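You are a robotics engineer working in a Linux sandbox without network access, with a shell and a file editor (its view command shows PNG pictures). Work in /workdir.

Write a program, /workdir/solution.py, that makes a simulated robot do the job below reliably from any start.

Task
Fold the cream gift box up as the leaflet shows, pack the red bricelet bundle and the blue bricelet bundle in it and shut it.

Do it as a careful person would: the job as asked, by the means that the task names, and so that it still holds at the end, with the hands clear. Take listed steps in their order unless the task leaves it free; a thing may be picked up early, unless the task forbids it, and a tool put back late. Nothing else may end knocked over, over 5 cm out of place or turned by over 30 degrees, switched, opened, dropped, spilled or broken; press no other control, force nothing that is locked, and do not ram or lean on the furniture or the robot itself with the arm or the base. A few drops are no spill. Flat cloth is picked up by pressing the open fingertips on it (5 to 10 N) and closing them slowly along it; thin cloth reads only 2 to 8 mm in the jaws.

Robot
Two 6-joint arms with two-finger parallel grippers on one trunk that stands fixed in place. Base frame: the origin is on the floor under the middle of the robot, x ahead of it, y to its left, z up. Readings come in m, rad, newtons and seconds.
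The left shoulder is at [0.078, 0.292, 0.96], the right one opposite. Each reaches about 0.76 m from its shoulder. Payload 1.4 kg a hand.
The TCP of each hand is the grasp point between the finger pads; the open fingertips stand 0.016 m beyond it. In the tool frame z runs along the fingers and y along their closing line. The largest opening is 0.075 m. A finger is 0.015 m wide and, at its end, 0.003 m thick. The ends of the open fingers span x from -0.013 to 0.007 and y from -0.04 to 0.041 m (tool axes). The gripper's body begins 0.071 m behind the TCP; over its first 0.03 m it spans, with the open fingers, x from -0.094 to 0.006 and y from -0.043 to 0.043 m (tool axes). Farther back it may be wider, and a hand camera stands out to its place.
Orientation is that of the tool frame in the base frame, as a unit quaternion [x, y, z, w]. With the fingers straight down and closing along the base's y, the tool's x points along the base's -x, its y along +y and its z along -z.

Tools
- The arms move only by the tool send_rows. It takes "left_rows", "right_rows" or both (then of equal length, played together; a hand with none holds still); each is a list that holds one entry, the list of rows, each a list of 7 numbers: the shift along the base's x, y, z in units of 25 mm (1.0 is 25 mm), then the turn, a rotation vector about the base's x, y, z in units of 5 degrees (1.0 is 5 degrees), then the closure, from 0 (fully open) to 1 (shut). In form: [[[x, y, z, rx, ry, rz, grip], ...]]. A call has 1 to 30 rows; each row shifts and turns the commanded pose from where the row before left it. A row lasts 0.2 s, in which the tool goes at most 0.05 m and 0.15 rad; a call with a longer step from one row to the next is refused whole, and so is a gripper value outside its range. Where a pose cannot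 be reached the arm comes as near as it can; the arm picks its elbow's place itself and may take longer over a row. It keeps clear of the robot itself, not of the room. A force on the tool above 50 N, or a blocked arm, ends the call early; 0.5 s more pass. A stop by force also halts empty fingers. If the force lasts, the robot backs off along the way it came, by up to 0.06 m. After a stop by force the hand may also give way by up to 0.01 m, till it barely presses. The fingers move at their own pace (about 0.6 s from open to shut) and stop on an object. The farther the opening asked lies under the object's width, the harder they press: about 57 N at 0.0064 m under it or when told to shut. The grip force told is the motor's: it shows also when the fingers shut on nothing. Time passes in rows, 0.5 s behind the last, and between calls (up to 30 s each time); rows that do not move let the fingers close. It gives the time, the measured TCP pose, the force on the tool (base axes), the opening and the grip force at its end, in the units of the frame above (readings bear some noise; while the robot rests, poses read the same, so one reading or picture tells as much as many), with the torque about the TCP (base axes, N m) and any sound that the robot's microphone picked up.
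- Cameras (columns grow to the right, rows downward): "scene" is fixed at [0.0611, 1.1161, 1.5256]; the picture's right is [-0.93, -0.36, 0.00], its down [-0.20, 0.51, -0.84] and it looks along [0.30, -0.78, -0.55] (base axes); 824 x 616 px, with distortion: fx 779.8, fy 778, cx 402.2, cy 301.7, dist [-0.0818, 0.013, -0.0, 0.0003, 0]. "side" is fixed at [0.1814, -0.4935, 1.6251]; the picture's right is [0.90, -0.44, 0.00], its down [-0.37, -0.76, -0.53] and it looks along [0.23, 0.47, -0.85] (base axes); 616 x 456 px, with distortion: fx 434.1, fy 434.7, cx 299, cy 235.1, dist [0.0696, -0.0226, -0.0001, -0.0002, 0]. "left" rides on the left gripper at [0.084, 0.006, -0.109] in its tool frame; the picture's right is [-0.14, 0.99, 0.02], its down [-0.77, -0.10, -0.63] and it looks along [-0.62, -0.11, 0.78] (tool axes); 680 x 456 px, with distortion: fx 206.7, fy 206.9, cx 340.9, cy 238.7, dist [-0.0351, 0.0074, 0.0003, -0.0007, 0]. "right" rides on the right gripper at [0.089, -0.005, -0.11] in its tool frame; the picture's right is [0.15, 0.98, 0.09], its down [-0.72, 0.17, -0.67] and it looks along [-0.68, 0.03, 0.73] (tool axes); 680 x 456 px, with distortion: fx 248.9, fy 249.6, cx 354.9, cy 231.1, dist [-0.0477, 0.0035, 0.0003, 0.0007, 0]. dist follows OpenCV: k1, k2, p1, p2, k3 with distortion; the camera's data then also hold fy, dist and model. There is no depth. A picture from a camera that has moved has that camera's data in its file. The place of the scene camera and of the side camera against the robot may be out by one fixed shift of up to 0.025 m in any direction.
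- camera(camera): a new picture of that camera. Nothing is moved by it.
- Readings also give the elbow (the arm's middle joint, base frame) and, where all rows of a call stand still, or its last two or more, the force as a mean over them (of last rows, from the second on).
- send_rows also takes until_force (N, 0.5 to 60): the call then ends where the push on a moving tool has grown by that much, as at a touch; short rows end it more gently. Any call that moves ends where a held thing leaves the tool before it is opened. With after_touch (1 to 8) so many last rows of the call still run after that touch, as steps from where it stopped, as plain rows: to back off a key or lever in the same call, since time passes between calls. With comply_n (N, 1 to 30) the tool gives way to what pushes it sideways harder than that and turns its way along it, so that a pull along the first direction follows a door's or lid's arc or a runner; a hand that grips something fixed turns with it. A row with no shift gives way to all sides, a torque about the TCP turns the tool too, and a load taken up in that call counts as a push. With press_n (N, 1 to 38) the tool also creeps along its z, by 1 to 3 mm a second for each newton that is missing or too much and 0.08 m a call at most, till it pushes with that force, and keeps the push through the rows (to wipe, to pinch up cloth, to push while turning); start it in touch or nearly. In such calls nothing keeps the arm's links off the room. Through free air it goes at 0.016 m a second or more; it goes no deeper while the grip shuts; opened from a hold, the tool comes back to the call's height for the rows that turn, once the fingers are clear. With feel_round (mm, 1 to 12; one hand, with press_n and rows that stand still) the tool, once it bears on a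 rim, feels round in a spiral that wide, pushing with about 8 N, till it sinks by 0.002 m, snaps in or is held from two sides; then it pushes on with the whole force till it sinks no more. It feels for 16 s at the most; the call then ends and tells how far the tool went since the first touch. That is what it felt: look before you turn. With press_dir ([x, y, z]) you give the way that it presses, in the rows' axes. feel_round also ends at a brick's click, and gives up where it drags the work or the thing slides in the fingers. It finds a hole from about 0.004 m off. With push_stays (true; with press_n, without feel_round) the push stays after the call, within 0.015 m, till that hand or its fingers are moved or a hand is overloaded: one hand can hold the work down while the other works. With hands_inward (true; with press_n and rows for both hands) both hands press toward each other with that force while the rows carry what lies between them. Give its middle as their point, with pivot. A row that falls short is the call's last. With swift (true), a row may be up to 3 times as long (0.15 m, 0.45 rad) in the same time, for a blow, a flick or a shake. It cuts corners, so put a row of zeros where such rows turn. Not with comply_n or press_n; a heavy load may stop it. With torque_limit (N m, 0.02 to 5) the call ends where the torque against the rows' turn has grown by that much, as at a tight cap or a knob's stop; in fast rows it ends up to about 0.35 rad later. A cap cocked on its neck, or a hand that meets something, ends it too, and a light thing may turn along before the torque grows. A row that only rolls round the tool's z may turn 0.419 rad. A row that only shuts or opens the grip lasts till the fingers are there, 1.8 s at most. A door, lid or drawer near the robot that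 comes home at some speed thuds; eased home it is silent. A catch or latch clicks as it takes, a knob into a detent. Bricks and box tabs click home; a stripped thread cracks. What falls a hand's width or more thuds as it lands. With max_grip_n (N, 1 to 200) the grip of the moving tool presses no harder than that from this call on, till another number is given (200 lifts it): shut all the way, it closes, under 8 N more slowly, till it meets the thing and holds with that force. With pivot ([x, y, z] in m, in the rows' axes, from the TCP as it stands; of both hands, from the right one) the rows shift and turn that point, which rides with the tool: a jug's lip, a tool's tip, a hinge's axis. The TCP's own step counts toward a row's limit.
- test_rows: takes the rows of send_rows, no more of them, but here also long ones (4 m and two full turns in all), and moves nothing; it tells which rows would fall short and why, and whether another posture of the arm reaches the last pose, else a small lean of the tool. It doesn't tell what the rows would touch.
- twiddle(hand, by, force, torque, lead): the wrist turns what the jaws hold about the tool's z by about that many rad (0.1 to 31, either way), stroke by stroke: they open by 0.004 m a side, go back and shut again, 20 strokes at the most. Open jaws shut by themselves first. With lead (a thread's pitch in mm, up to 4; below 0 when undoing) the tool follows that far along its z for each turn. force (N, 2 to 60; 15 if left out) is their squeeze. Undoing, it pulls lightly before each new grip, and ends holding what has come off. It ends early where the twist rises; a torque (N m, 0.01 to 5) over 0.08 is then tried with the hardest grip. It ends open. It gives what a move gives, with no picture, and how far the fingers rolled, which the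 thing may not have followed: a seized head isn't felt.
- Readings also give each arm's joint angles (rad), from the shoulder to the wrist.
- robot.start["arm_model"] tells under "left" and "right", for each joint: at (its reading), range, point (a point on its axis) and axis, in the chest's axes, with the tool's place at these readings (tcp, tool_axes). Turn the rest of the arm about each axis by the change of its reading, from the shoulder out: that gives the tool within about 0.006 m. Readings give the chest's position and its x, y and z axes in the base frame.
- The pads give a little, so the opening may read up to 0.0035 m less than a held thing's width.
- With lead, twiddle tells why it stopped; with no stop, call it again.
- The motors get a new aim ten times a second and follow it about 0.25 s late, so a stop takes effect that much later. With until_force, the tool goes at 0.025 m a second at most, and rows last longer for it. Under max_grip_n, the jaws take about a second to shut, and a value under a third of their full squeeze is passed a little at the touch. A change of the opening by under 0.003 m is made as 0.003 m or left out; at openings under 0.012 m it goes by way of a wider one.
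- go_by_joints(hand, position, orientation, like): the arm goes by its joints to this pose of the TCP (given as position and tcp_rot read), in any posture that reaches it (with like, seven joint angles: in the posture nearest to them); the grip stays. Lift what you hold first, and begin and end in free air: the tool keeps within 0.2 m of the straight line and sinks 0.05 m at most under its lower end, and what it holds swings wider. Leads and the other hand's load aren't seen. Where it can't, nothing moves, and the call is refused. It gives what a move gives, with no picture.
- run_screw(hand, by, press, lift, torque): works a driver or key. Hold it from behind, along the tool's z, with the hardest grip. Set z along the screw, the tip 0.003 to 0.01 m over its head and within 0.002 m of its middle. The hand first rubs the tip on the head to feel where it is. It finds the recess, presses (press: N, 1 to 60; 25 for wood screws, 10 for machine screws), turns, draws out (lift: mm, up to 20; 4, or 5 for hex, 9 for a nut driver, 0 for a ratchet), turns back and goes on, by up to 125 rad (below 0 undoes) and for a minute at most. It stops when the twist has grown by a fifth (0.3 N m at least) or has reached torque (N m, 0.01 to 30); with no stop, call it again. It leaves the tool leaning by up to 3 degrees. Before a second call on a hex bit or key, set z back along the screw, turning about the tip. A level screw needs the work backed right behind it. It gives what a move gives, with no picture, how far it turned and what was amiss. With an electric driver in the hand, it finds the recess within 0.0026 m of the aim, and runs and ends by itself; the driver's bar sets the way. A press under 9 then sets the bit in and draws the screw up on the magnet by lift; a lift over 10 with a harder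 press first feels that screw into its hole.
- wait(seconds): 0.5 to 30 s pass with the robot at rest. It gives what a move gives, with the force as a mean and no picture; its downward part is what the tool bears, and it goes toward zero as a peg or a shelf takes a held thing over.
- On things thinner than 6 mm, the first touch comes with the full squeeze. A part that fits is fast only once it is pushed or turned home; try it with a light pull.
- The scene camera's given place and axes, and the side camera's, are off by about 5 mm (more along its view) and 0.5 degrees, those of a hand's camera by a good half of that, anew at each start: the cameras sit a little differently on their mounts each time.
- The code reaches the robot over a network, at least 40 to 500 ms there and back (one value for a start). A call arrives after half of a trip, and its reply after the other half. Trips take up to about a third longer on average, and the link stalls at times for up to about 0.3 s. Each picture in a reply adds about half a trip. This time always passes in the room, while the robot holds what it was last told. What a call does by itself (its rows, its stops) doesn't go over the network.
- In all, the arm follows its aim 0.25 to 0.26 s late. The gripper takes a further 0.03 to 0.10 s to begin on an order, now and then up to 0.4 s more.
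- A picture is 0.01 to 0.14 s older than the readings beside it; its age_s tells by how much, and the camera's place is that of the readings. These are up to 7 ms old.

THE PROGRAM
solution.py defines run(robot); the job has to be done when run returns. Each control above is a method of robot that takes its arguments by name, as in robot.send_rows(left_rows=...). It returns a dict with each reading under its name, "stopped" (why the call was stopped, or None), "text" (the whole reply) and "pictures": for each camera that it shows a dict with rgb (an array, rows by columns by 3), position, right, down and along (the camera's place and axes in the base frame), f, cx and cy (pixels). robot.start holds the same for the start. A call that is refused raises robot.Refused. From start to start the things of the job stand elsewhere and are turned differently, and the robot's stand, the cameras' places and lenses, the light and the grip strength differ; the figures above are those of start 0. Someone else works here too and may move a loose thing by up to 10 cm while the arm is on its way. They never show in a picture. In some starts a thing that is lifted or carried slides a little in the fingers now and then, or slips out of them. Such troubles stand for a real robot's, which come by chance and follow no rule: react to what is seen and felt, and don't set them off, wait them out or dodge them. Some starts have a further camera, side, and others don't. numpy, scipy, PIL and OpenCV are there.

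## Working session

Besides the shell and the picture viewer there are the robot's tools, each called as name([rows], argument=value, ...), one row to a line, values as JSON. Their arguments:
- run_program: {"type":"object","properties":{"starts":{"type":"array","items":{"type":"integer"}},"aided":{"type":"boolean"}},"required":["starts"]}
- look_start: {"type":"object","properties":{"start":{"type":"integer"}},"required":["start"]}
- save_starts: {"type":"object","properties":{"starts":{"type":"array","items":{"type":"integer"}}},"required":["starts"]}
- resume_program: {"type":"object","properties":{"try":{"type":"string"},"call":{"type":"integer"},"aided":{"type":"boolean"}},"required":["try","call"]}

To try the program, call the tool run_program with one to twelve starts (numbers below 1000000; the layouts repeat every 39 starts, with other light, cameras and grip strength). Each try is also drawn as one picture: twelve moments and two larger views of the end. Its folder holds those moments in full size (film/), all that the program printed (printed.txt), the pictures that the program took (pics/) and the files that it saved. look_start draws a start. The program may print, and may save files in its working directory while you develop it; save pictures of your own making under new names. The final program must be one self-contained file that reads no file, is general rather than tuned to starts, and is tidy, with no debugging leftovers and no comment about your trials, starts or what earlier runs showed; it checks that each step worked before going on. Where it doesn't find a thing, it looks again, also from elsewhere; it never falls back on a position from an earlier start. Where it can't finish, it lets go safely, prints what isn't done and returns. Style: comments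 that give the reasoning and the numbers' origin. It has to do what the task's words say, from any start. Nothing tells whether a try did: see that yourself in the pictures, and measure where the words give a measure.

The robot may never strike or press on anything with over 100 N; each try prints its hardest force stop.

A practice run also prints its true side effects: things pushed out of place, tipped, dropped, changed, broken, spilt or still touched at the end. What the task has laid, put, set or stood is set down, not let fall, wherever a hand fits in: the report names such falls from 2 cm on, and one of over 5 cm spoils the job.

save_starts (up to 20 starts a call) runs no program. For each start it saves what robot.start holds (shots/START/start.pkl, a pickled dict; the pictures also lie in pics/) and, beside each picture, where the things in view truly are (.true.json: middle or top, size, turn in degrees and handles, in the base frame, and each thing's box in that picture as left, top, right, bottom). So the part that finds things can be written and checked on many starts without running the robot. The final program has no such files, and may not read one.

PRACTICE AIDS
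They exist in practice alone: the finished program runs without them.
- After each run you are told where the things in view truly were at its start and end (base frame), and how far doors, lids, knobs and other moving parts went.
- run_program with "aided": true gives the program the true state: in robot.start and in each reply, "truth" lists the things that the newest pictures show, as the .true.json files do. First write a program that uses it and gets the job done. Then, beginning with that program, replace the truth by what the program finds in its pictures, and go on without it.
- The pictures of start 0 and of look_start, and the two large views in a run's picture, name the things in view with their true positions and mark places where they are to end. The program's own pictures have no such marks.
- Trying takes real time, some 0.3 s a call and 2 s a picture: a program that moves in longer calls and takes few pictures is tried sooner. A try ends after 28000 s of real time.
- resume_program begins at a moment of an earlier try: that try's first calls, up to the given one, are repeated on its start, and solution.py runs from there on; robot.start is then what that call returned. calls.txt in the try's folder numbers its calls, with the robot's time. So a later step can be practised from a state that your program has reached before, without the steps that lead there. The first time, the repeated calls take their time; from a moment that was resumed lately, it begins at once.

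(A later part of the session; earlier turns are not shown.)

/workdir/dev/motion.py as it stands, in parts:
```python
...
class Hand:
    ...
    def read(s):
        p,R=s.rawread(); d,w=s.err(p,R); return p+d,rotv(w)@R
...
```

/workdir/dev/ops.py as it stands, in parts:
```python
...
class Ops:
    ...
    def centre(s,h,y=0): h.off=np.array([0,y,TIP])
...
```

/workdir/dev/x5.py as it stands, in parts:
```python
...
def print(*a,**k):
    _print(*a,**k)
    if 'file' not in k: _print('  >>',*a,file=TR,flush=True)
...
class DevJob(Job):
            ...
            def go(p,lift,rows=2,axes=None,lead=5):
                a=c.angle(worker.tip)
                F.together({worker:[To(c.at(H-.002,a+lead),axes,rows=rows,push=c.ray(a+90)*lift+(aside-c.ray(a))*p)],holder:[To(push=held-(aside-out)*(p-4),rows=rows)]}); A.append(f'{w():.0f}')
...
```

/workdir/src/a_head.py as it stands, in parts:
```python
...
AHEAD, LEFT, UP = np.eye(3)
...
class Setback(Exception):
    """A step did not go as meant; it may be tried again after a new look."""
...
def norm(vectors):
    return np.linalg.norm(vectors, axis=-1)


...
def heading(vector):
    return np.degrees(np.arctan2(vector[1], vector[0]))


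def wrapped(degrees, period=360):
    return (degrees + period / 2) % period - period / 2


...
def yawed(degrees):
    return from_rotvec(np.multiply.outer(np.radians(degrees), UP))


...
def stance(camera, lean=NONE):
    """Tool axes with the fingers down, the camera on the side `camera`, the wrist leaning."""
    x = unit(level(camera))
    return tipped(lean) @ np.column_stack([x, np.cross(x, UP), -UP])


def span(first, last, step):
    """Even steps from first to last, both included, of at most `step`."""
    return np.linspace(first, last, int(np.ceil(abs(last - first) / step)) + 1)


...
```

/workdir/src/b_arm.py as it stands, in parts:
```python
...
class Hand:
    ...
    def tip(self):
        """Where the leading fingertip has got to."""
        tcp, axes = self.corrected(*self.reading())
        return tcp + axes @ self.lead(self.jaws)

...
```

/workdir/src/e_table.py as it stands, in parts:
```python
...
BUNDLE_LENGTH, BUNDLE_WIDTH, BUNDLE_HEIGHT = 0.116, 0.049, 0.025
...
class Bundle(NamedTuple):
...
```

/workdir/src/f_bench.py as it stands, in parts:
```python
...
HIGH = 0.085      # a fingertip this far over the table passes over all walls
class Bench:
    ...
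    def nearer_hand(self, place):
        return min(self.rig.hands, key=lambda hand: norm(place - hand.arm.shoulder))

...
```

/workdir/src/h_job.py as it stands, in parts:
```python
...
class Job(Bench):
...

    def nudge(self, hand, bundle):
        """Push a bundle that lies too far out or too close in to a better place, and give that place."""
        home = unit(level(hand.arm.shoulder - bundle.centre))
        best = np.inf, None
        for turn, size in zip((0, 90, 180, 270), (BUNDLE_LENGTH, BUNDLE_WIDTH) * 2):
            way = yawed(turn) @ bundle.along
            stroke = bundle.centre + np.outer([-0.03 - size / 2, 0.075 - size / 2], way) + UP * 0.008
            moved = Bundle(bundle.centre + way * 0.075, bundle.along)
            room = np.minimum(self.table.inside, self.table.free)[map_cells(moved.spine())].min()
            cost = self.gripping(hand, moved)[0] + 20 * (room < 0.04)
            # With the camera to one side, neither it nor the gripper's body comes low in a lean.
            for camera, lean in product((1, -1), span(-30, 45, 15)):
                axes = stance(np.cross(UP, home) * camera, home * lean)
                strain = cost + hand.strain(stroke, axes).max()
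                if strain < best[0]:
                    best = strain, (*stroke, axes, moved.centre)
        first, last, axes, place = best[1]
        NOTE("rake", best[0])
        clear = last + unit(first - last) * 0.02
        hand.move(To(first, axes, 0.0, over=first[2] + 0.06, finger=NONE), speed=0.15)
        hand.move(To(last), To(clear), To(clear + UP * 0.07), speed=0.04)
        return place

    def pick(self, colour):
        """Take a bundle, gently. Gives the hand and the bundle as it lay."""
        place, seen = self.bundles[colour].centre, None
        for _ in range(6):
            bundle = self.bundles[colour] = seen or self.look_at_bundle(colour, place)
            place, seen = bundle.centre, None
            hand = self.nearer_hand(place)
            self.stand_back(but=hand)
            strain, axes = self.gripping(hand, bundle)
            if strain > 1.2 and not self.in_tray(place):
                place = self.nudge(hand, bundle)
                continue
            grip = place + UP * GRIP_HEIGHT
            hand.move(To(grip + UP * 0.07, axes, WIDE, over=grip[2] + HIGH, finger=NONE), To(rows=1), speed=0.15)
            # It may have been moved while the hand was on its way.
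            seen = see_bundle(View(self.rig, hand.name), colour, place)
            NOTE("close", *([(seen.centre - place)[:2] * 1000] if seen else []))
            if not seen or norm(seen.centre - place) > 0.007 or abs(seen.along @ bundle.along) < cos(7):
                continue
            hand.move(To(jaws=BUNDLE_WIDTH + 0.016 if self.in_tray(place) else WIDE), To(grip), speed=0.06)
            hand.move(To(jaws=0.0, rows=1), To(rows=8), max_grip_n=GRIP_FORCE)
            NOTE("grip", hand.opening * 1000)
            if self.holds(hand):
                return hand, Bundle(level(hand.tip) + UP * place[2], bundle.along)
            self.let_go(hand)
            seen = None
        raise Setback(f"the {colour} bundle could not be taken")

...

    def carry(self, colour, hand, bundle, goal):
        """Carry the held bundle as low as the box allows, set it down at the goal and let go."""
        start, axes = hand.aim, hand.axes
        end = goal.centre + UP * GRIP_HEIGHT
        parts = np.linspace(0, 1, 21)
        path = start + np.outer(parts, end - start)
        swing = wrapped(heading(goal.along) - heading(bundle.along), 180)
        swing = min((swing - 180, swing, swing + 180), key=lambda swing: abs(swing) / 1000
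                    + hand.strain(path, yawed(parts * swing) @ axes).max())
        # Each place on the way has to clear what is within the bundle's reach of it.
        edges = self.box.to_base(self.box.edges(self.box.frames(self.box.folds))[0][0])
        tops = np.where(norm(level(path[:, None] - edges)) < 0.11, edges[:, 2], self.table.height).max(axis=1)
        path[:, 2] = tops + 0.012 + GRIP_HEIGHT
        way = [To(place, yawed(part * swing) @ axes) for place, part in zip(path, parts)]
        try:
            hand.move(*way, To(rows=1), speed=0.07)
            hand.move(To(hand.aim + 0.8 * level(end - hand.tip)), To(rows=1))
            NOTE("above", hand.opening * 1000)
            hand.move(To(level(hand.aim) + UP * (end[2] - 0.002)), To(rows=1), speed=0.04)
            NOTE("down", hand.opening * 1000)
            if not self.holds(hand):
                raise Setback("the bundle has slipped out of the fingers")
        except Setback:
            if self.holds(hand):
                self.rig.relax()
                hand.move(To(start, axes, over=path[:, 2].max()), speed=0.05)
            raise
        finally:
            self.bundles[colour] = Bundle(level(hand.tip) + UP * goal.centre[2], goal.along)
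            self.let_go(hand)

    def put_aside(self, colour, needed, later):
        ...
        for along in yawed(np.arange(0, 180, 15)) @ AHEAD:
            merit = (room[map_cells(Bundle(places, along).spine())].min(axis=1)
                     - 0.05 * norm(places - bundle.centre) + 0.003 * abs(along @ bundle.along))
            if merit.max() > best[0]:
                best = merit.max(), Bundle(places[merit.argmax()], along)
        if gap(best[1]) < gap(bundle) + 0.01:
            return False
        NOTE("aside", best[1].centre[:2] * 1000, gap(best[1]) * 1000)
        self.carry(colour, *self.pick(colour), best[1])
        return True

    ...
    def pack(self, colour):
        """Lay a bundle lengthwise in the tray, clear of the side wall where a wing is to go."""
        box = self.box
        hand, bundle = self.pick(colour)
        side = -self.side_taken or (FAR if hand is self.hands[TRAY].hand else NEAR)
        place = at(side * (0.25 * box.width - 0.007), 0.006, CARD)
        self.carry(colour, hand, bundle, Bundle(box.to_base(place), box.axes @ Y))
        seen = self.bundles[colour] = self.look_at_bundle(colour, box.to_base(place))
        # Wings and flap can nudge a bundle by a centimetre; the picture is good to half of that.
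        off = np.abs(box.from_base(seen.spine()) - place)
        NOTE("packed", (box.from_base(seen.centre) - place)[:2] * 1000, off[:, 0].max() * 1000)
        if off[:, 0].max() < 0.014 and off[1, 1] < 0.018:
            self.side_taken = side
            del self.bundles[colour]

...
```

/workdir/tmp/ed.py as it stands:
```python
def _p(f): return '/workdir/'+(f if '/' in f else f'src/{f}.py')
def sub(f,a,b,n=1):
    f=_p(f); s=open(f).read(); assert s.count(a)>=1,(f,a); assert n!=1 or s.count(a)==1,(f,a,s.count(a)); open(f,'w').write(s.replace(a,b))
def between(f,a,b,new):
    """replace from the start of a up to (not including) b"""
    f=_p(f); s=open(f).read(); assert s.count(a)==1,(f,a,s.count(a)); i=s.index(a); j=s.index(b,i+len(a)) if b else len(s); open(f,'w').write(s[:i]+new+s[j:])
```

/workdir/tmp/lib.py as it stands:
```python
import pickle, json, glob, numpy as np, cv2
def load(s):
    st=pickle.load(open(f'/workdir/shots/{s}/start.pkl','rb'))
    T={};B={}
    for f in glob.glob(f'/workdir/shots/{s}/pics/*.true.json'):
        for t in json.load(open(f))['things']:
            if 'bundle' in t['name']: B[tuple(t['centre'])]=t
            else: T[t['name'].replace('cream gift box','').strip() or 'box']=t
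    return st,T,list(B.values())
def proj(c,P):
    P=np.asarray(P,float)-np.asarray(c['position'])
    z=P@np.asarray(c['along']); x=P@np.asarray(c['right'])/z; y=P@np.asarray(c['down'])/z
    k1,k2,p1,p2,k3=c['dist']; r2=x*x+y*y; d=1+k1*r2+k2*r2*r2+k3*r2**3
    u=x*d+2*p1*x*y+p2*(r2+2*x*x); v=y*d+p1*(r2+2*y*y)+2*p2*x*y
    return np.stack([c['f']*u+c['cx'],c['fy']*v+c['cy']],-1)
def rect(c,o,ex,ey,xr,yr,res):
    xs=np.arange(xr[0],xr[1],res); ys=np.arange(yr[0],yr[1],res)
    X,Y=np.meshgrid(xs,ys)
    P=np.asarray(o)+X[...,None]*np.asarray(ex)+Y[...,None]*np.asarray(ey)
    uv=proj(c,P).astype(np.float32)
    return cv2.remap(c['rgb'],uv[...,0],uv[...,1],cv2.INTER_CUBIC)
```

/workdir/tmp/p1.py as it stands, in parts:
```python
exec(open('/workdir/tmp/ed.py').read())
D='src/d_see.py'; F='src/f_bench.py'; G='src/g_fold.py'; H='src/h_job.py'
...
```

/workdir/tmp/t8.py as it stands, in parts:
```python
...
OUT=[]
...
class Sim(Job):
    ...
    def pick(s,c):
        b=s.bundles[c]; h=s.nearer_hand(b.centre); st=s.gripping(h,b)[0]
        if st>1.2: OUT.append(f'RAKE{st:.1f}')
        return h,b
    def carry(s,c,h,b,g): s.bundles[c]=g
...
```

```bash
cd /workdir && sed -n 1,45p runs/094_start6/trace.txt | cut -c1-150; cat src/e_table.py | sed -n 60,137p
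```

```text
#69 survey 162,178,49 162,179 3,1,0 -1,-2,-1 |  | d0,0,0 | -300,-273,209 200,133,164
== 0 the near side wall up #69
#69 aside 532,-380 92.9 |  | d0,0,0 | -300,-273,209 200,133,164
#73 close 9,0 |  | d0,0,0 | -300,-273,209 249,108,79
#75 close -7,-1 |  | d0,0,0 | -300,-273,209 252,104,65
#77 close 8,1 |  | d0,0,0 | -300,-273,209 253,106,85
#79 close -7,-1 |  | d0,0,0 | -300,-273,209 251,102,64
#81 close 8,1 |  | d0,0,0 | -300,-273,209 254,106,83
#83 close -8,-2 |  | d0,0,0 | -300,-273,209 253,102,65
  >> the near side wall up: the blue bundle could not be taken
#93 look q0.33 417,32,-31 nW~2 nFE~5 nBE~0 |  | d0,-2,0
#93 aside 532,-380 92.9 |  | d0,-2,0 | -1,-97,140 14,195,143
#98 close 9,1 |  | d0,-2,0 | -300,-275,209 251,105,81
#100 close -7,-2 |  | d0,-2,0 | -300,-275,209 254,101,66
#102 close 9,1 |  | d0,-2,0 | -300,-275,209 255,105,81
#104 close -8,-1 |  | d0,-2,0 | -300,-275,209 254,103,63
#106 close 7,1 |  | d0,-2,0 | -300,-275,209 254,106,82
#108 close -7,-1 |  | d0,-2,0 | -300,-275,209 255,100,68
  >> the near side wall up: the blue bundle could not be taken
#111 fix step 10.8 |  | d0,-2,0 | -300,-274,209 257,98,130
#115 fix step 14.3 |  | d0,-2,0 | -3,-96,139 22,199,153
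#120 look q0.32 417,32,-31 nW~0 nFE~0 nBE~0 |  | d-1,-3,0
#120 aside 532,-380 92.9 |  | d-1,-3,0 | -3,-96,139 31,211,152
#125 close 6,1 |  | d-1,-3,0 | -301,-274,210 249,109,82
#127 grip 48.3 |  | d-1,-3,0 | -301,-274,210 245,111,1
#129 above 48.3 |  | d-1,-3,0 | -301,-274,210 314,294,21
#130 down 48.6 |  | d-1,-3,0 | -301,-274,210 312,295,6
#139 look q0.33 417,32,-31 |  | d0,-2,0
#150 look q0.33 418,41,-19 |  | d1,-2,-1
#166 scoop 0.849 28.6 23.5 5.2 | nW=20 | d2,-2,-1 | -117,-13,20 29,29,-14
#181 scoop 0.872 44.4 38.4 3.6 | nW=38 | d4,-2,-1 | -111,-14,30 33,30,-14
#193 pressed 163 0.85 | nW=161 nFE=-79 nBE=-79 | d4,-2,-1 | -41,-11,13 34,31,-14
#202 look q0.34 421,41,-19 nW~94 nFE~-40 nBE~-40 | nW=93 nFE=-42 nBE=-42 | d1,-1,-1
== 1 the far side wall up #202
#202 aside 280,520 93.2 |  | d1,-1,-1 | -2,-90,141 -3,206,142
#207 close -1,0 |  | d1,-1,-1 | -246,-276,72 35,479,209
#209 grip 48.9 |  | d1,-1,-1 | -247,-276,3 35,479,209
#211 above 48.9 |  | d1,-1,-1 | -292,-402,13 35,479,209
#212 down 48.6 |  | d1,-1,-1 | -292,-403,3 35,479,209
#221 look q0.35 420,40,-19 |  | d1,-2,-1
#232 look q0.36 406,209,-9 |  | d1,0,0
#243 look q0.36 398,229,-6 |  | d2,1,-0
#246 fix resume |  | d1,0,-0 | 143,-14,13 -52,20,3
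#247 fix resume |  | d1,0,-0 | 135,-11,0 -54,22,-2
  >> the far side wall up: stopped in row 22 (right hand): the arm was blocked (hand on something outside); the commanded pose is now the measured one
        self.inside = np.min([inside for _, inside in edges], axis=0)
        # Any other clear edge is the foot of something; keep off it and all that is behind it.
        # Wood figure makes steps of up to 4 % a cell, the leaflet's foot of 15 % and more.
        feet = ((norm(slopes) > 0.09) & (self.inside > 0.04) & (np.sum(shown, axis=0) >= 3)
                & (MAP[..., 0] > borne[:, 0].min()))
        feet = cv2.morphologyEx(feet.astype(np.uint8), cv2.MORPH_OPEN, np.ones((2, 2)))
        self.free = clearance_map(np.cumsum(feet, axis=0) > 0)

    @staticmethod
    def edge(slopes, borne, outward):
        """The clearest straight edge that faces this heading, beyond the places borne.

        Gives its votes and each cell's distance inside it.
        """
        normal = yawed(outward) @ AHEAD
        steps = slopes[..., :3] * normal[0] + slopes[..., 3:] * normal[1]
        distance = MAP @ normal - np.max(borne @ normal)
        cells = distance > 0.03
        strength = norm(steps[cells])**2
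        votes = np.bincount(np.rint(distance[cells] / CELL).astype(int), strength / (strength + 0.04**2), minlength=1)
        # It takes a 4 % step along 0.1 m to count; else the table runs on out of the map.
        if votes.max() < 0.5 * 0.1 / CELL:
            return 0, np.full_like(distance, np.inf)
        return votes.max(), votes.argmax() * CELL - distance


def band_colour(log_rgb, colour):
    """How strongly a pixel has the colour of a bundle's band, on the log scale.

    Wood and wafers are reddish too, but have far more green than blue, which the band has not.
    """
    red, green, blue = np.moveaxis(log_rgb, -1, 0)
    return red - 1.6 * green + 0.6 * blue if colour == "red" else blue - red


def spot_bundle(views, colour, height, allowed):
    """The allowed place where the pictures show most of this band's colour."""
    total = count = 0
    for view in views:
        image, shown = view.from_above(height + BUNDLE_HEIGHT / 2)
        if np.any(shown & allowed):
            strength = band_colour(image, colour)
            strength = np.clip(strength - np.median(strength[shown & allowed]) - 0.3, 0, 1) * shown
            total, count = total + cv2.GaussianBlur(strength, (0, 0), 3), count + shown
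    strength = total / np.maximum(count, 3) * allowed
    return MAP.reshape(-1, 3)[strength.argmax()] + UP * height


def see_bundle(view, colour, near):
    """The bundle with this band within 0.12 m of a place, from a close picture; or None."""
    ticks = np.arange(-0.17, 0.17, 0.001)
    grid = near + np.stack(np.meshgrid(ticks, ticks, [0.8 * BUNDLE_HEIGHT], indexing="ij"), -1)[:, :, 0]
    pixels = view.project(grid)
    image, shown = sample(view.log, pixels), view.shows(pixels)
    strength = cv2.GaussianBlur(band_colour(image, colour), (0, 0), 1.5)
    within = shown & (norm(level(grid - near)) < 0.14)
    if not within.any():
        return None
    usual, peak = np.percentile(strength[within], [90, 99.9])
    if peak - usual < 0.2:
        return None
    # The white label parts the band: join patches less than 40 mm apart, and take the largest.
    band = within & (strength > usual + 0.55 * (peak - usual))
    labels = cv2.connectedComponents(cv2.dilate(band.astype(np.uint8), np.ones((41, 41))))[1]
    band &= labels == np.bincount(labels[band]).argmax()
    points = grid[band]
    # The grooves between the wafers give the direction.
    along_x, along_y = slopes_of(image[..., :2], shown, 1.0)
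    close = norm(grid - points.mean(axis=0)) < 0.05
    twice = np.sum(((along_x + 1j * along_y)**2)[close & (norm(grid - points.mean(axis=0)) > 0.03)])
    across = yawed(np.degrees(np.angle(twice)) / 2) @ AHEAD
    along = np.cross(across, UP)
    low, high = np.percentile(points @ np.c_[along, across], [1, 99], axis=0)
    if not (0.015 < (high - low)[0] < 0.06 and abs((high - low)[1] - BUNDLE_WIDTH) < 0.015):
        return None
    return Bundle(np.c_[along, across] @ (low + high) / 2 + UP * near[2], along)
```

```bash
cd /workdir && sed -n '/== 12/,/== 14/p' runs/094_start5/trace.txt | cut -c1-150; cat tmp/lv2.py; cat dev/wrap.py | head -60
```

```text
== 12 the red bundle packed #608
#619 look q0.40 382,-54,3 |  | d2,1,0
#624 close 0,0 |  | d2,1,0 | -5,-462,70 -56,480,208
#626 grip 52.2 |  | d2,1,0 | -5,-461,-4 -56,480,208
#629 above 48.4 |  | d2,1,0 | 34,6,68 -56,480,208
#630 down 48.4 |  | d2,1,0 | 35,6,9 -56,480,208
#634 packed 1,0 0.866 |  | d2,1,0 | 19,-7,168 -56,480,208
#641 look q0.40 382,-54,2 |  | d2,1,1
== 13 the blue bundle packed #641
#646 close -1,-2 |  | d2,1,1 | -99,-364,200 -107,565,76
#648 grip 48.3 |  | d2,1,1 | -99,-364,200 -107,565,5
#652 above 48.3 |  | d2,1,1 | -99,-364,200 -38,7,71
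#653 down 48.4 | nBE=106 | d1,1,1 | -99,-364,200 -37,0,30
#658 packed -5,-10 11.8 | nBE=91 | d-1,1,1 | -30,8,169 -63,482,209
#661 fix step 8.11 |  | d-1,1,1 | -1,-207,137 3,198,142
#666 look q0.39 379,-54,2 |  | d1,2,1
== 14 the lid shut #666
# per-call log in the TRUE start box frame: python3 tmp/lv2.py run a b
import sys,pickle,glob
exec(open('/workdir/tmp/off.py').read())
run=sys.argv[1]; a,b=int(sys.argv[2]),int(sys.argv[3])
L=pickle.load(open(f'/workdir/runs/{run}/log.pkl','rb'))
S=sorted((pickle.load(open(f,'rb')) for f in glob.glob(f'/workdir/runs/{run}/state*.pkl')),key=lambda d:d['n']); d=S[0]
n0=d['n'] if L[0][2]['time']>1 else 0
class R: start=L[0][2]
rig=Rig(R)
for h,x in zip(rig.hands,d['hands']): vars(h).update(x)
g=d['g']; mine=lambda p:g[0]+yawed(g[1])@(np.array(p)-g[2]); way=d['box']['way']; T={}; last={}; ref=None
I=lambda v:','.join(str(int(round(x))) for x in np.ravel(v))
for i,(name,kw,r) in enumerate(L):
    n=i+n0
    for t in r.get('truth',[]):
        if 'cream gift box' in t['name']: T[t['name'][15:] or 'box']=t
    if not a<=n<=b or name=='camera': continue
    rig.reply=r; c=mine([*T['box']['centre'][:2],g[2][2]]); y=wrapped(T['box']['yaw']+g[1],180); A=yawed(y)*[1,way,1]
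    if ref is None: ref=c,y,A
    s=f"#{n} t{r['time']:.0f} box {I((c-ref[0])[:2]@ref[2][:2,:2]*1000)},{y-ref[1]:.0f}"+(f" t{T['box']['tilt']}" if T['box']['tilt'] else '')
    for h in rig.hands[::-way]:
        tcp,ax=h.corrected(*h.reading()); w=h.opening
        s+=f" |{h.name[0]} "+' '.join(I((tcp+ax@[0,f*w/2,FINGERTIP]-c)@A*1000) for f in((-1,1) if w>.012 else (0,)))+f" w{w*1000:.0f} F{I(np.array(r[h.name+'_wrist_force'])@A)}"
    f={k:t['now'] for k,t in T.items() if 'now' in t and abs(t['now']-last.get(k,0))>1.5}; last.update(f)
    print(s,'|',' '.join(f"{''.join(w[0] for w in k.split())}={v:.0f}" for k,v in f.items()),r.get('stopped') or '')
import pickle, traceback, sys, os, time as _time
class Spy:
    """dev: logs every call"""
    def __init__(s,robot): s.r=robot; s.start=robot.start; s.Refused=robot.Refused; s.log=[('start',{},s.slim(robot.start))]; s.n=0; s.T={}; s.fresh=set(); s.note(robot.start)
    def slim(s,r): return {**r,'pictures':{k:{a:b for a,b in v.items() if a!='rgb'} for k,v in (r.get('pictures') or {}).items()}}
    def note(s,r):
        if r.get('truth'): s.fresh=set(); s.B=[]
        for t in r.get('truth',[]):
            if 'bundle' in t['name']: s.B.append(t); continue
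            if 'cream gift box' not in t['name']: continue
            k=t['name'].replace('cream gift box','').strip() or 'box'; s.T[k]=t; s.fresh.add(k)
    def __getattr__(s,name):
        def call(**kw):
            r=getattr(s.r,name)(**kw); s.n+=1; s.log.append((name,kw,s.slim(r))); s.note(r)
            if 'short by' in r['text']: print('   !!',[l[:6]+l[60:] for l in r['text'].split('\n') if 'short by' in l])
            if r.get('heard'): print('   HEARD',s.n,r['heard'])
            return r
        return call
def run(robot):
    global SPY
    SPY=Spy(robot)
    try: main(SPY)
    except Exception: print(traceback.format_exc(limit=-4)[-900:])
    finally: pickle.dump(SPY.log,open('log.pkl','wb'))
def snapshot(J):
    b=J.box
    return dict(hands=[{k:tuple(v) if k=='sent' else v for k,v in vars(h).items() if k not in('rig','arm')} for h in J.rig.hands],fixed=J.rig.fixed_cameras,clicks=J.rig.clicks,size=b.pattern.size,box={k:getattr(b,k) for k in('centre','yaw','way','folds')},table=vars(J.table),bundles={k:tuple(v) for k,v in J.bundles.items()},g=J.g,clarity=J.clarity)
def restore(J,d):
    for h,x in zip(J.rig.hands,d['hands']): vars(h).update(x); h.sent=Pose(*h.sent[:2],h.jaws)
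    J.rig.fixed_cameras,J.rig.clicks,J.g=d['fixed'],d['clicks'],d['g']
    J.box=Box(Pattern(*d['size']),NONE,0); vars(J.box).update(d['box']); J.hands=[BoxHand(h,J.box) for h in J.rig.hands[::-J.box.way]]
    J.clarity=d.get('clarity',.35); J.table=Table.__new__(Table); vars(J.table).update(d['table']); J.bundles={k:Bundle(*v) for k,v in d['bundles'].items()}
```

```bash
cd /workdir && cat > tmp/pk.py <<'E'
# true bundle place in the true box frame at 'above' / 'down' and the ears' rest angles
import sys,pickle,glob,re
import numpy as np
for d in sorted(x for p in sys.argv[1:] for x in glob.glob(f'/workdir/runs/{p}*')):
    try: L=pickle.load(open(d+'/log.pkl','rb')); tr=open(d+'/trace.txt').read()
    except Exception: continue
    if L[0][2]['time']>1 or '== 12' not in tr: continue
    out=[]
    for n,tag in re.findall(r'#(\d+) (above|down)',tr[tr.index('== 12'):]):
        T={}
        for e in L[:int(n)+1]:
            for t in e[2].get('truth',[]):
                if 'bundle' not in t['name']: T[t['name'].replace('cream gift box','').strip() or 'box']=t
        B=[t for t in L[int(n)][2].get('truth',[]) if 'bundle' in t['name']]
        if not B: continue
        c=np.array(T['box']['centre']); v=np.subtract(T['lid']['centre'],c)[:2]; v/=np.linalg.norm(v); u=np.array([v[1],-v[0]]); u*=np.sign(u[0])
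        r=L[int(n)][2]; hp=min((np.array(r[h+'_position']) for h in('left','right')),key=lambda p:np.linalg.norm(p-c))
        b=min(B,key=lambda t:np.linalg.norm(np.subtract(t['centre'],hp))); o=np.subtract(b['centre'],c)
        if np.linalg.norm(o[:2])>.1: continue
        out.append(f"{tag[0]} {o[:2]@u*1e3:.0f},{o[:2]@v*1e3:.0f},{o[2]*1e3:.0f} y{(b['yaw']-T['box']['yaw'])%180-90:.0f}"+(f" t{b['tilt']}" if b.get('tilt') else ''))
    print(d.split('/')[-1],[round(x*1e3) for x in T['box']['size'][:2]],[round(x*1e3) for x in b['size']],' | '.join(out),[(round(t['now']),) for k,t in T.items() if 'ear' in k or 'tab' in k and 'now' in t],[t['size'] for k,t in T.items() if 'ear' in k][:1])
E
python3 tmp/pk.py 090 092 093 094; sed -n 1,75p src/c_box.py
```

```text
# --------------------------------------------------------------------------------------
# The box
# --------------------------------------------------------------------------------------

NEAR, FAR = -1, 1
CARD = 0.003    # thickness of the card
RIM = 0.0068    # the strip between the front wall and the inner wall


class Panel(NamedTuple):
    parent: object
    hinge: np.ndarray      # a point on its crease, in the flat blank
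    out: np.ndarray        # from the crease into the panel
    corners: np.ndarray


class Pattern:
    """The die cut of the blank for a width, depth and height.

    Box frame: the origin is under the middle of the floor, y points to the lid, x along the
    front wall. The allowances, in mm, are read off rectified pictures of the flat blank.
    """

    def __init__(self, width, depth, height):
        self.size = np.array([width, depth, height])
        w, d, h = self.size * [500, 500, 1000]
        ear = d - 3.2
        front_ear, back_ear = -ear - 0.72 * w, ear + h + 6
        rim, inner = -d - h, -d - h - RIM * 1000
        end = inner - h + 2
        lid, flap, wing = d + h, 3 * d + h - 10, w - 4.4
        wing_edge = wing + h - 8.5
        wall_cut = [(w + h, -ear), (w + h, ear)]
        front_ear_cut = [(w + 4, front_ear), (w + h - 13, front_ear),
                         (w + h - 2, front_ear + 20), (w + h - 2, -ear)]
        back_ear_cut = [(w + h - 2, ear), (w + h - 2, back_ear - 20),
                        (w + h - 13, back_ear), (w + 4, back_ear)]
        inner_cut = [(w - 4.5, end), (w - 2, inner)]
        wing_cut = [(wing, lid), ((wing + wing_edge) / 2, lid + 17), (wing_edge, lid + h),
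                    (wing_edge, flap - 21), (wing, flap - 7)]
        flap_cut = [(wing - 3, flap), (wing - 16, flap + h - 9)]
        tab_cut = [(0.34 * w, end), (0.35 * w, end - 3), (0.75 * w, end - 3), (0.76 * w, end)]

        def metres(points):
            return np.c_[np.array(points) / 1000, np.full(len(points), CARD / 2)]

        def whole(half):
            return metres(half + [(-x, y) for x, y in half[::-1]])

        def across(parent, y, half):
            return Panel(parent, metres([(0, y)])[0], LEFT * np.sign(y), whole(half))

        self.outline = whole(tab_cut + inner_cut + [(w - 2, rim), (w + 4, rim)] + front_ear_cut
                             + wall_cut + back_ear_cut + wing_cut + [(wing, flap)] + flap_cut)
        self.panels = {
            "floor": Panel(None, NONE, LEFT, whole([(w, -d), (w, d)])),
            "front": across("floor", -d, [(w - 2, rim), (w - 2, -d)]),
            "rim": across("front", rim, [(w - 2, inner), (w - 2, rim)]),
            "inner": across("rim", inner, inner_cut),
            "back": across("floor", d, [(w - 2, d), (w - 2, lid)]),
            "lid": across("back", lid, [(wing, lid), (wing, flap)]),
            "flap": across("lid", flap, flap_cut)}
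        for side in (NEAR, FAR):
            flip = np.array([side, 1, 1])
            for name, parent, hinge, out, corners in (
                    ("wall", "floor", (w, 0), AHEAD, [(w, -ear)] + wall_cut + [(w, ear)]),
                    ("front ear", ("wall", side), (w, -ear), -LEFT, [(w + 4, -ear)] + front_ear_cut),
                    ("back ear", ("wall", side), (w, ear), LEFT, back_ear_cut + [(w + 4, ear)]),
                    ("wing", "lid", (wing, lid), AHEAD, wing_cut)):
                self.panels[name, side] = Panel(
                    parent, metres([hinge])[0] * flip, out * flip, (metres(corners) * flip)[::side])


def edge_stations(corners, step=0.006):
    """Weights that give evenly spread points on a polygon's longer sides, and their directions."""Traceback (most recent call last):
  File "/workdir/tmp/pk.py", line 21, in <module>
    print(d.split('/')[-1],[round(x*1e3) for x in T['box']['size'][:2]],[round(x*1e3) for x in b['size']],' | '.join(out),[(round(t['now']),) for k,t in T.items() if 'ear' in k or 'tab' in k and 'now' in t],[t['size'] for k,t in T.items() if 'ear' in k][:1])
                                                                                                                                                                                                                ~^^^^^^^^
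KeyError: 'size'
```

```bash
cd /workdir && sed -i "s/,\[(round(t\['now'\]),).*$/,[round(t['now']) for k,t in T.items() if 'ear' in k and 'now' in t])/" tmp/pk.py && python3 tmp/pk.py 090 092 093 094
```

```text
090_start4 [173, 173] [116, 49, 25] a 35,2,79 y0 | d 33,2,14 y0 [92, 90, 89, 90]
090_start7 [161, 181] [116, 49, 25] a -32,4,81 y1 | d -34,5,17 y1 [90, 90, 92, 90]
092_start24 [148, 184] [116, 49, 25] a 30,7,75 y0 t1 | d 30,8,15 y0 t1 | a -31,6,73 y-1 t1 | d -32,6,14 y-1 [92, 86, 90, 90]
092_start3 [154, 183] [116, 49, 25] a -31,4,73 y0 t1 | d -32,4,13 y-1 | a 29,8,73 y-1 t1 | d 28,8,13 y0 [91, 93, 90, 90]
092_start37 [169, 173] [116, 49, 25] a -32,-1,73 y0 t1 | d -35,2,14 y0 | a 35,1,76 y-1 | d 34,1,14 y-1 [90, 93, 90, 90]
092_start7 [161, 181] [116, 49, 25] a -32,10,81 y0 t1 | d -34,10,16 y0 t1 | a 35,6,76 y0 t1 | d 33,5,14 y0 [90, 92, 93, 90]
094_start27 [162, 176] [116, 49, 25] a -34,6,75 y-1 t1 | d -33,5,14 y-1 | a 32,10,81 y-1 t1 | d 31,9,14 y-1 t1 [93, 92, 90, 90]
094_start29 [166, 182] [116, 49, 25] a 33,1,84 y0 t1 | d 33,2,16 y0 t1 | a -35,7,82 y0 t1 | d -38,9,13 y0 [90, 92, 90, 92]
094_start34 [152, 162] [116, 49, 25] a 27,9,63 y1 t1 | d 28,10,13 y1 | a -31,13,71 y-1 t1 | d -32,13,14 y-1 [90, 90, 93, 92]
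094_start5 [168, 170] [116, 49, 25] a 34,6,71 y0 | d 35,7,14 y0 | a -43,4,76 y-16 t6 | d -40,-3,38 y-16 t6 [106, 89, 90, 90]
094_start8 [166, 172] [116, 49, 25] a 32,1,74 y-2 t1 | d 32,2,14 y-1 t1 | a -34,11,72 y0 t1 | d -35,11,14 y-1 [90, 93, 90, 92]
```

```bash
cd /workdir && python3 - <<'E'
exec(open('/workdir/tmp/off.py').read())
np.set_printoptions(precision=2)
L=pickle.load(open('/workdir/runs/094_start5/log.pkl','rb'))
for n in range(646,656):
    r=L[n][2]; B=[t for t in r.get('truth',[]) if 'blue' in t['name']]
    for h in ('left','right'):
        p=np.array(r[h+'_position'])
        if B and norm(p-B[0]['centre'])<.15:
            A=Rotation.from_quat(r[h+'_tcp_rot']).as_matrix()
            print(n,L[n][0],h,p.round(3).tolist(),'z',A[:,2],'y',round(heading(A[:,1])),round(A[2,1],2),np.array(r[h+'_joint angles']),r[h+'_gripper_width'],B[0]['centre'],B[0]['yaw'],B[0].get('tilt'))
E
```

```text
Traceback (most recent call last):
  File "<stdin>", line 7, in <module>
KeyError: 'left_position'
```

```bash
cd /workdir && python3 - <<'E'
exec(open('/workdir/tmp/off.py').read())
np.set_printoptions(precision=2)
L=pickle.load(open('/workdir/runs/094_start5/log.pkl','rb'))
for n in range(646,656):
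    r=L[n][2]; B=[t for t in r.get('truth',[]) if 'blue' in t['name']]
    for h in ('left','right'):
        if h+'_position' not in r: continue
        p=np.array(r[h+'_position'])
        if B and norm(p-B[0]['centre'])<.15:
            A=Rotation.from_quat(r[h+'_tcp_rot']).as_matrix()
            print(n,L[n][0],h,p.round(3).tolist(),'z',A[:,2],'y',round(heading(A[:,1])),round(A[2,1],2),np.array(r[h+'_joint angles']),r[h+'_gripper_width'],B[0]['centre'],B[0]['yaw'],B[0].get('tilt'))
E
```

```text
(no output)
```

```bash
cd /workdir && python3 - <<'E'
exec(open('/workdir/tmp/off.py').read())
np.set_printoptions(precision=2)
L=pickle.load(open('/workdir/runs/094_start5/log.pkl','rb'))
for n in range(646,656):
    r=L[n][2]
    for b in [t for t in r.get('truth',[]) if 'bundle' in t['name']]:
      for h in ('left','right'):
        if h+'_position' not in r: continue
        p=np.array(r[h+'_position'])
        if norm(p-b['centre'])<.09:
            A=Rotation.from_quat(r[h+'_tcp_rot']).as_matrix()
            print(n,L[n][0],h,p.round(3).tolist(),'z',A[:,2],'y',round(heading(A[:,1])),round(A[2,1],2),np.array(r[h+'_joint angles']),r[h+'_gripper_width'],b['centre'],b['yaw'],b.get('tilt'))
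E
```

```text
647 send_rows left [0.261, 0.516, 0.765] z [-0.2  -0.28 -0.94] y 145 0.0 [-0.85  0.86  0.    1.62  1.01  1.54  0.09] 0.0747 [0.261, 0.503, 0.758] -125.0 0
648 send_rows left [0.261, 0.515, 0.763] z [-0.2  -0.28 -0.94] y 145 0.0 [-0.85  0.87  0.    1.62  1.01  1.54  0.1 ] 0.0483 [0.261, 0.503, 0.758] -124.0 0
649 send_rows left [0.3, 0.264, 0.837] z [-0.1  -0.33 -0.94] y 161 -0.01 [-0.21  0.29  0.    2.21  0.81  1.26  0.99] 0.0483 [0.3, 0.256, 0.832] -108.0 1
650 send_rows left [0.335, -0.02, 0.834] z [ 0.02 -0.37 -0.93] y 168 -0.1 [0.66 0.46 0.   2.   0.43 1.29 2.05] 0.0483 [0.338, -0.022, 0.824] -101.0 5
651 send_rows left [0.334, -0.046, 0.835] z [ 0.02 -0.37 -0.93] y 165 -0.12 [0.71 0.51 0.   1.92 0.44 1.3  2.05] 0.0483 [0.338, -0.048, 0.824] -103.0 6
652 send_rows left [0.342, -0.048, 0.834] z [ 0.02 -0.37 -0.93] y 166 -0.12 [0.7  0.53 0.   1.89 0.46 1.3  2.04] 0.0483 [0.344, -0.051, 0.823] -103.0 6
653 send_rows left [0.344, -0.054, 0.794] z [ 0.01 -0.41 -0.91] y 166 -0.12 [0.7  0.64 0.   1.92 0.29 1.26 2.05] 0.0484 [0.421, -0.045, 0.761] 93.0 0
653 send_rows left [0.344, -0.054, 0.794] z [ 0.01 -0.41 -0.91] y 166 -0.12 [0.7  0.64 0.   1.92 0.29 1.26 2.05] 0.0484 [0.346, -0.058, 0.785] -103.0 6
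654 send_rows left [0.343, -0.055, 0.796] z [ 0.01 -0.41 -0.91] y 166 -0.12 [0.7  0.64 0.   1.92 0.29 1.26 2.05] 0.0573 [0.419, -0.044, 0.761] 93.0 0
654 send_rows left [0.343, -0.055, 0.796] z [ 0.01 -0.41 -0.91] y 166 -0.12 [0.7  0.64 0.   1.92 0.29 1.26 2.05] 0.0573 [0.346, -0.058, 0.761] -103.0 0
```

```bash
cd /workdir && cat tmp/t8.py
```

```text
# offline logistics with perfect execution
exec(open('/workdir/tmp/off.py').read())
class TB: pass
OUT=[]
def NOTE(t,*v):
    if t=='aside': OUT.append(f'A{v[1]:.0f}')
class Sim(Job):
    def look(s,*a): pass
    def slide(s,c,y): s.box.centre,s.box.yaw=c[-1],y[-1]; OUT.append('s')
    def pick(s,c):
        b=s.bundles[c]; h=s.nearer_hand(b.centre); st=s.gripping(h,b)[0]
        if st>1.2: OUT.append(f'RAKE{st:.1f}')
        return h,b
    def carry(s,c,h,b,g): s.bundles[c]=g
for s in [int(a) for a in sys.argv[1:]] or range(39):
    st,T,_=load(s); o,yaw,size,inside,free,B=pickle.load(open(f'lay{s}.pkl','rb')); OUT.clear()
    j=Sim(Still(st)); j.box=Box(Pattern(*size),o,yaw); j.hands=[BoxHand(h,j.box) for h in j.rig.hands[::-j.box.way]]
    j.table=TB(); j.table.inside,j.table.free,j.table.height=inside,free,o[2]
    j.bundles={c:Bundle(np.array([*b['centre'][:2],o[2]]),yawed(b['yaw'])@AHEAD) for c,b in zip(COLOURS,B)}
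    S=j.list_steps(); P=Planner(j,S); F=j.box.folds
    try:
      for i,x in enumerate(S):
        j.make_ready(P,i); OUT.append('.,;!'[min(3,int(P.cost(x,j.box.centre[None],np.array([j.box.yaw]))[0]*2))])
        if i<6: F[list(x.creases[0])[0]]=90
        if i==7: F.update(front=90,rim=80,inner=100)
        if i in(12,13): c=COLOURS[i-12]; j.pick(c); del j.bundles[c]
    except Setback as e: OUT.append(str(e))
    print(s,''.join(OUT),end=' | ')
```

```bash
cd /workdir && grep -n "GRIP_HEIGHT =" src/*.py; grep -h " down " runs/09[0-4]*/trace.txt | awk -F'|' '{print $4}' | tr '\n' ';' | cut -c1-1200; python3 - <<'E'
exec(open('/workdir/tmp/ed.py').read())
between('h_job','''    @staticmethod
    def gripping(''','''    def nudge(''','''    @staticmethod
    def swings(bundle, goal):
        """The turns that would lay a bundle like its goal."""
        return wrapped(heading(goal.along) - heading(bundle.along), 180) + np.array([-180, 0, 180])

    def gripping(self, hand, bundle, goal):
        """Strain and axes of the best way to take a bundle across its band, and to lay it at its goal."""
        best = np.inf, None
        ends = np.tile(goal.centre + np.outer([0, HIGH], UP), (3, 1, 1))
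        for camera, lean, roll in product((1, -1), span(-28, 28, 7), (-5, 0, 5)):
            # A lean along the bundle leaves the pads flat on its sides; one across it does not.
            axes = stance(bundle.along * camera, bundle.along * lean + np.cross(UP, bundle.along) * roll)
            laying = hand.strain(ends, (yawed(self.swings(bundle, goal)) @ axes)[:, None]).max(axis=1).min()
            strain = max(hand.strain(bundle.centre[None], axes)[0], laying) + (lean / 45)**2 + abs(roll) / 20
            if strain < best[0]:
                best = strain, axes
        return best

''')
sub('h_job','def nudge(self, hand, bundle):','def nudge(self, hand, bundle, goal):')
sub('h_job','self.gripping(hand, moved)[0]','self.gripping(hand, moved, goal)[0]')
sub('h_job','''    def pick(self, colour):
        """Take a bundle, gently.''','''    def pick(self, colour, goal):
        """Take a bundle gently, in a way that suits its goal.''')
sub('h_job','self.gripping(hand, bundle)\n','self.gripping(hand, bundle, goal)\n')
sub('h_job','self.nudge(hand, bundle)','self.nudge(hand, bundle, goal)')
sub('h_job','''    def carry(self, colour, hand, bundle, goal):
        """Carry the held bundle as low as the box allows, set it down at the goal and let go."""
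''','''    def carry(self, colour, goal):
        """Take a bundle, carry it as low as the box allows, set it down at the goal and let go."""
        hand, bundle = self.pick(colour, goal)
''')
sub('h_job','''        swing = wrapped(heading(goal.along) - heading(bundle.along), 180)
        swing = min((swing - 180, swing, swing + 180), key=lambda swing: abs(swing) / 1000
                    + hand.strain(path, yawed(parts * swing) @ axes).max())
''','''        swing = min(self.swings(bundle, goal),
                    key=lambda swing: abs(swing) / 1000 + hand.strain(path, yawed(parts * swing) @ axes).max())
''')
sub('h_job','''                raise Setback("the bundle has slipped out of the fingers")
''','''                raise Setback("the bundle has slipped out of the fingers")
            if hand.tip[2] > end[2] + BUNDLE_HEIGHT / 2:
                raise Setback("the bundle has caught on something")
''')
sub('h_job','self.carry(colour, *self.pick(colour), best[1])','self.carry(colour, best[1])')
sub('h_job','''        hand, bundle = self.pick(colour)
        side =''','''        hand = self.nearer_hand(self.bundles[colour].centre)
        side =''')
sub('h_job','self.carry(colour, hand, bundle, Bundle(','self.carry(colour, Bundle(')
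sub('h_job','''        for _ in range(6):
            bundle = self.bundles[colour] = seen''','''        for leeway in np.linspace(0.007, 0.012, 6):
            bundle = self.bundles[colour] = seen''')
sub('h_job','norm(seen.centre - place) > 0.007','norm(seen.centre - place) > leeway')
between('tmp/t8.py','    def pick(s,c)','for s in [int','''    def carry(s,c,g):
        b=s.bundles[c]; h=s.nearer_hand(b.centre); st=s.gripping(h,b,g)[0]
        OUT.append(f'RAKE{st:.1f}' if st>1.2 else f'({st:.1f})' if st>.6 else ''); s.bundles[c]=g
    def look_at_bundle(s,c,p): return s.bundles[c]
''')
sub('tmp/t8.py',"j.pick(c); del j.bundles[c]","j.pack(c)")
E
cd tmp && time python3 t8.py
```

```text
src/e_table.py:6:GRIP_HEIGHT = 0.004  # of the fingertips over the bundle's underside
 261,-407,3 -176,261,172; 48,-74,140 -255,288,3; -320,-295,167 249,463,1; -300,-621,1 -1,199,143; 206,-272,172 50,653,2; 174,-526,6 0,205,140; -101,-383,15 6,205,147; -217,-57,172 596,492,3; -269,-635,3 -3,203,141; 33,5,3 -108,415,221; -239,-446,2 200,395,168; -94,-399,209 -36,7,6; -512,-201,211 249,463,1; -307,-618,0 -105,354,213; 30,7,8 -102,451,216; -90,-394,215 -31,7,8; 78,-369,207 46,651,2; 135,-534,8 -111,296,207; -95,-382,209 -32,6,4; 29,6,8 -72,459,206; -122,-377,2 -10,591,221; -108,-401,222 -36,6,8; 34,6,10 -84,444,218; -239,-445,1 191,338,207; -90,-404,204 -119,442,10; -75,-404,204 -35,6,9; 33,5,6 -113,438,210; 195,-545,2 -94,289,204; -106,-384,201 -35,6,12; 31,5,5 -91,459,206; -212,-269,210 -63,716,3; -172,-671,2 -155,332,210; 32,7,5 -126,427,217; -137,-417,211 -36,8,10; -38,-342,216 -191,505,2; 59,-392,3 -131,557,219; 30,6,11 -194,408,221; -111,-440,217 -32,6,11; -22,-543,1 17,340,207; -2,-416,3 -58,491,207; 9,-257,3 -128,672,208; 35,6,9 -56,480,208; -99,-364,200 -37,0,30; -301,-274,210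 312,295,6; -292,-403,3 35,479,209; -127,-390,2 -115,482,201; -100,-239,204 -18,609,10; 33,6,7 -85,424,204; -97,-423,204 -36,6,8;
0 A91s.s.s..s.......s.... | 1 s.A95s.s.........s.... | 2 A209s.s..........s.... | 3 A88s....s.......A96s.... | 4 A93s.A93s...s......s.s.s... | 5 A140s.A43s..s........s.... | 6 A97s.A93s..........s..(0.8).. | 7 A260s.s.....s......... | 8 s.A94s..........A94s..(0.9).. | 9 .A70s.....s......... | 10 s.A91s.....s.....s.... | 11 A90s...........A92s.... | 12 .s.....s.....s...(0.9). | 13 .A92s..........s.... | 14 .s.s.........s..RAKE2.6.. | 15 A122s.A89s.....s.....s.... | 16 A91s.A95ss.....s.....s.... | 17 A446ss.s.s.........s.... | 18 s.A95s.....s......... | 19 A191s.s..........A88s.... | 20 s...........ss...(0.6). | 21 s......s......... | 22 A92s.A91ss.....s.....s.... | 23 .A92s.........s..... | 24 s.A92s.....s.....s.... | 25 A104s.A90s.....s......... | 26 A225.s..........s.... | 27 A152s.A48s.....s......... | 28 A90s.A93s...s.......s.... | 29 A76ss.A92ss...s......s.s.s... | 30 A92ss...........s.... | 31 A95s.A91s..........s.... | 32 A130.A100s.....s......... | 33 .A40s.....s......... | 34 A125s.s.........A94s.s.s... | 35 A87A90s.s..........s.... | 36 s.A87s.....s.....s.... | 37 s.s.........A90s.s.s.RAKE4.5.. | 38 A142A98s.s........s..ss.... | 
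real	1m20.590s
user	1m17.998s
sys	0m2.668s
```

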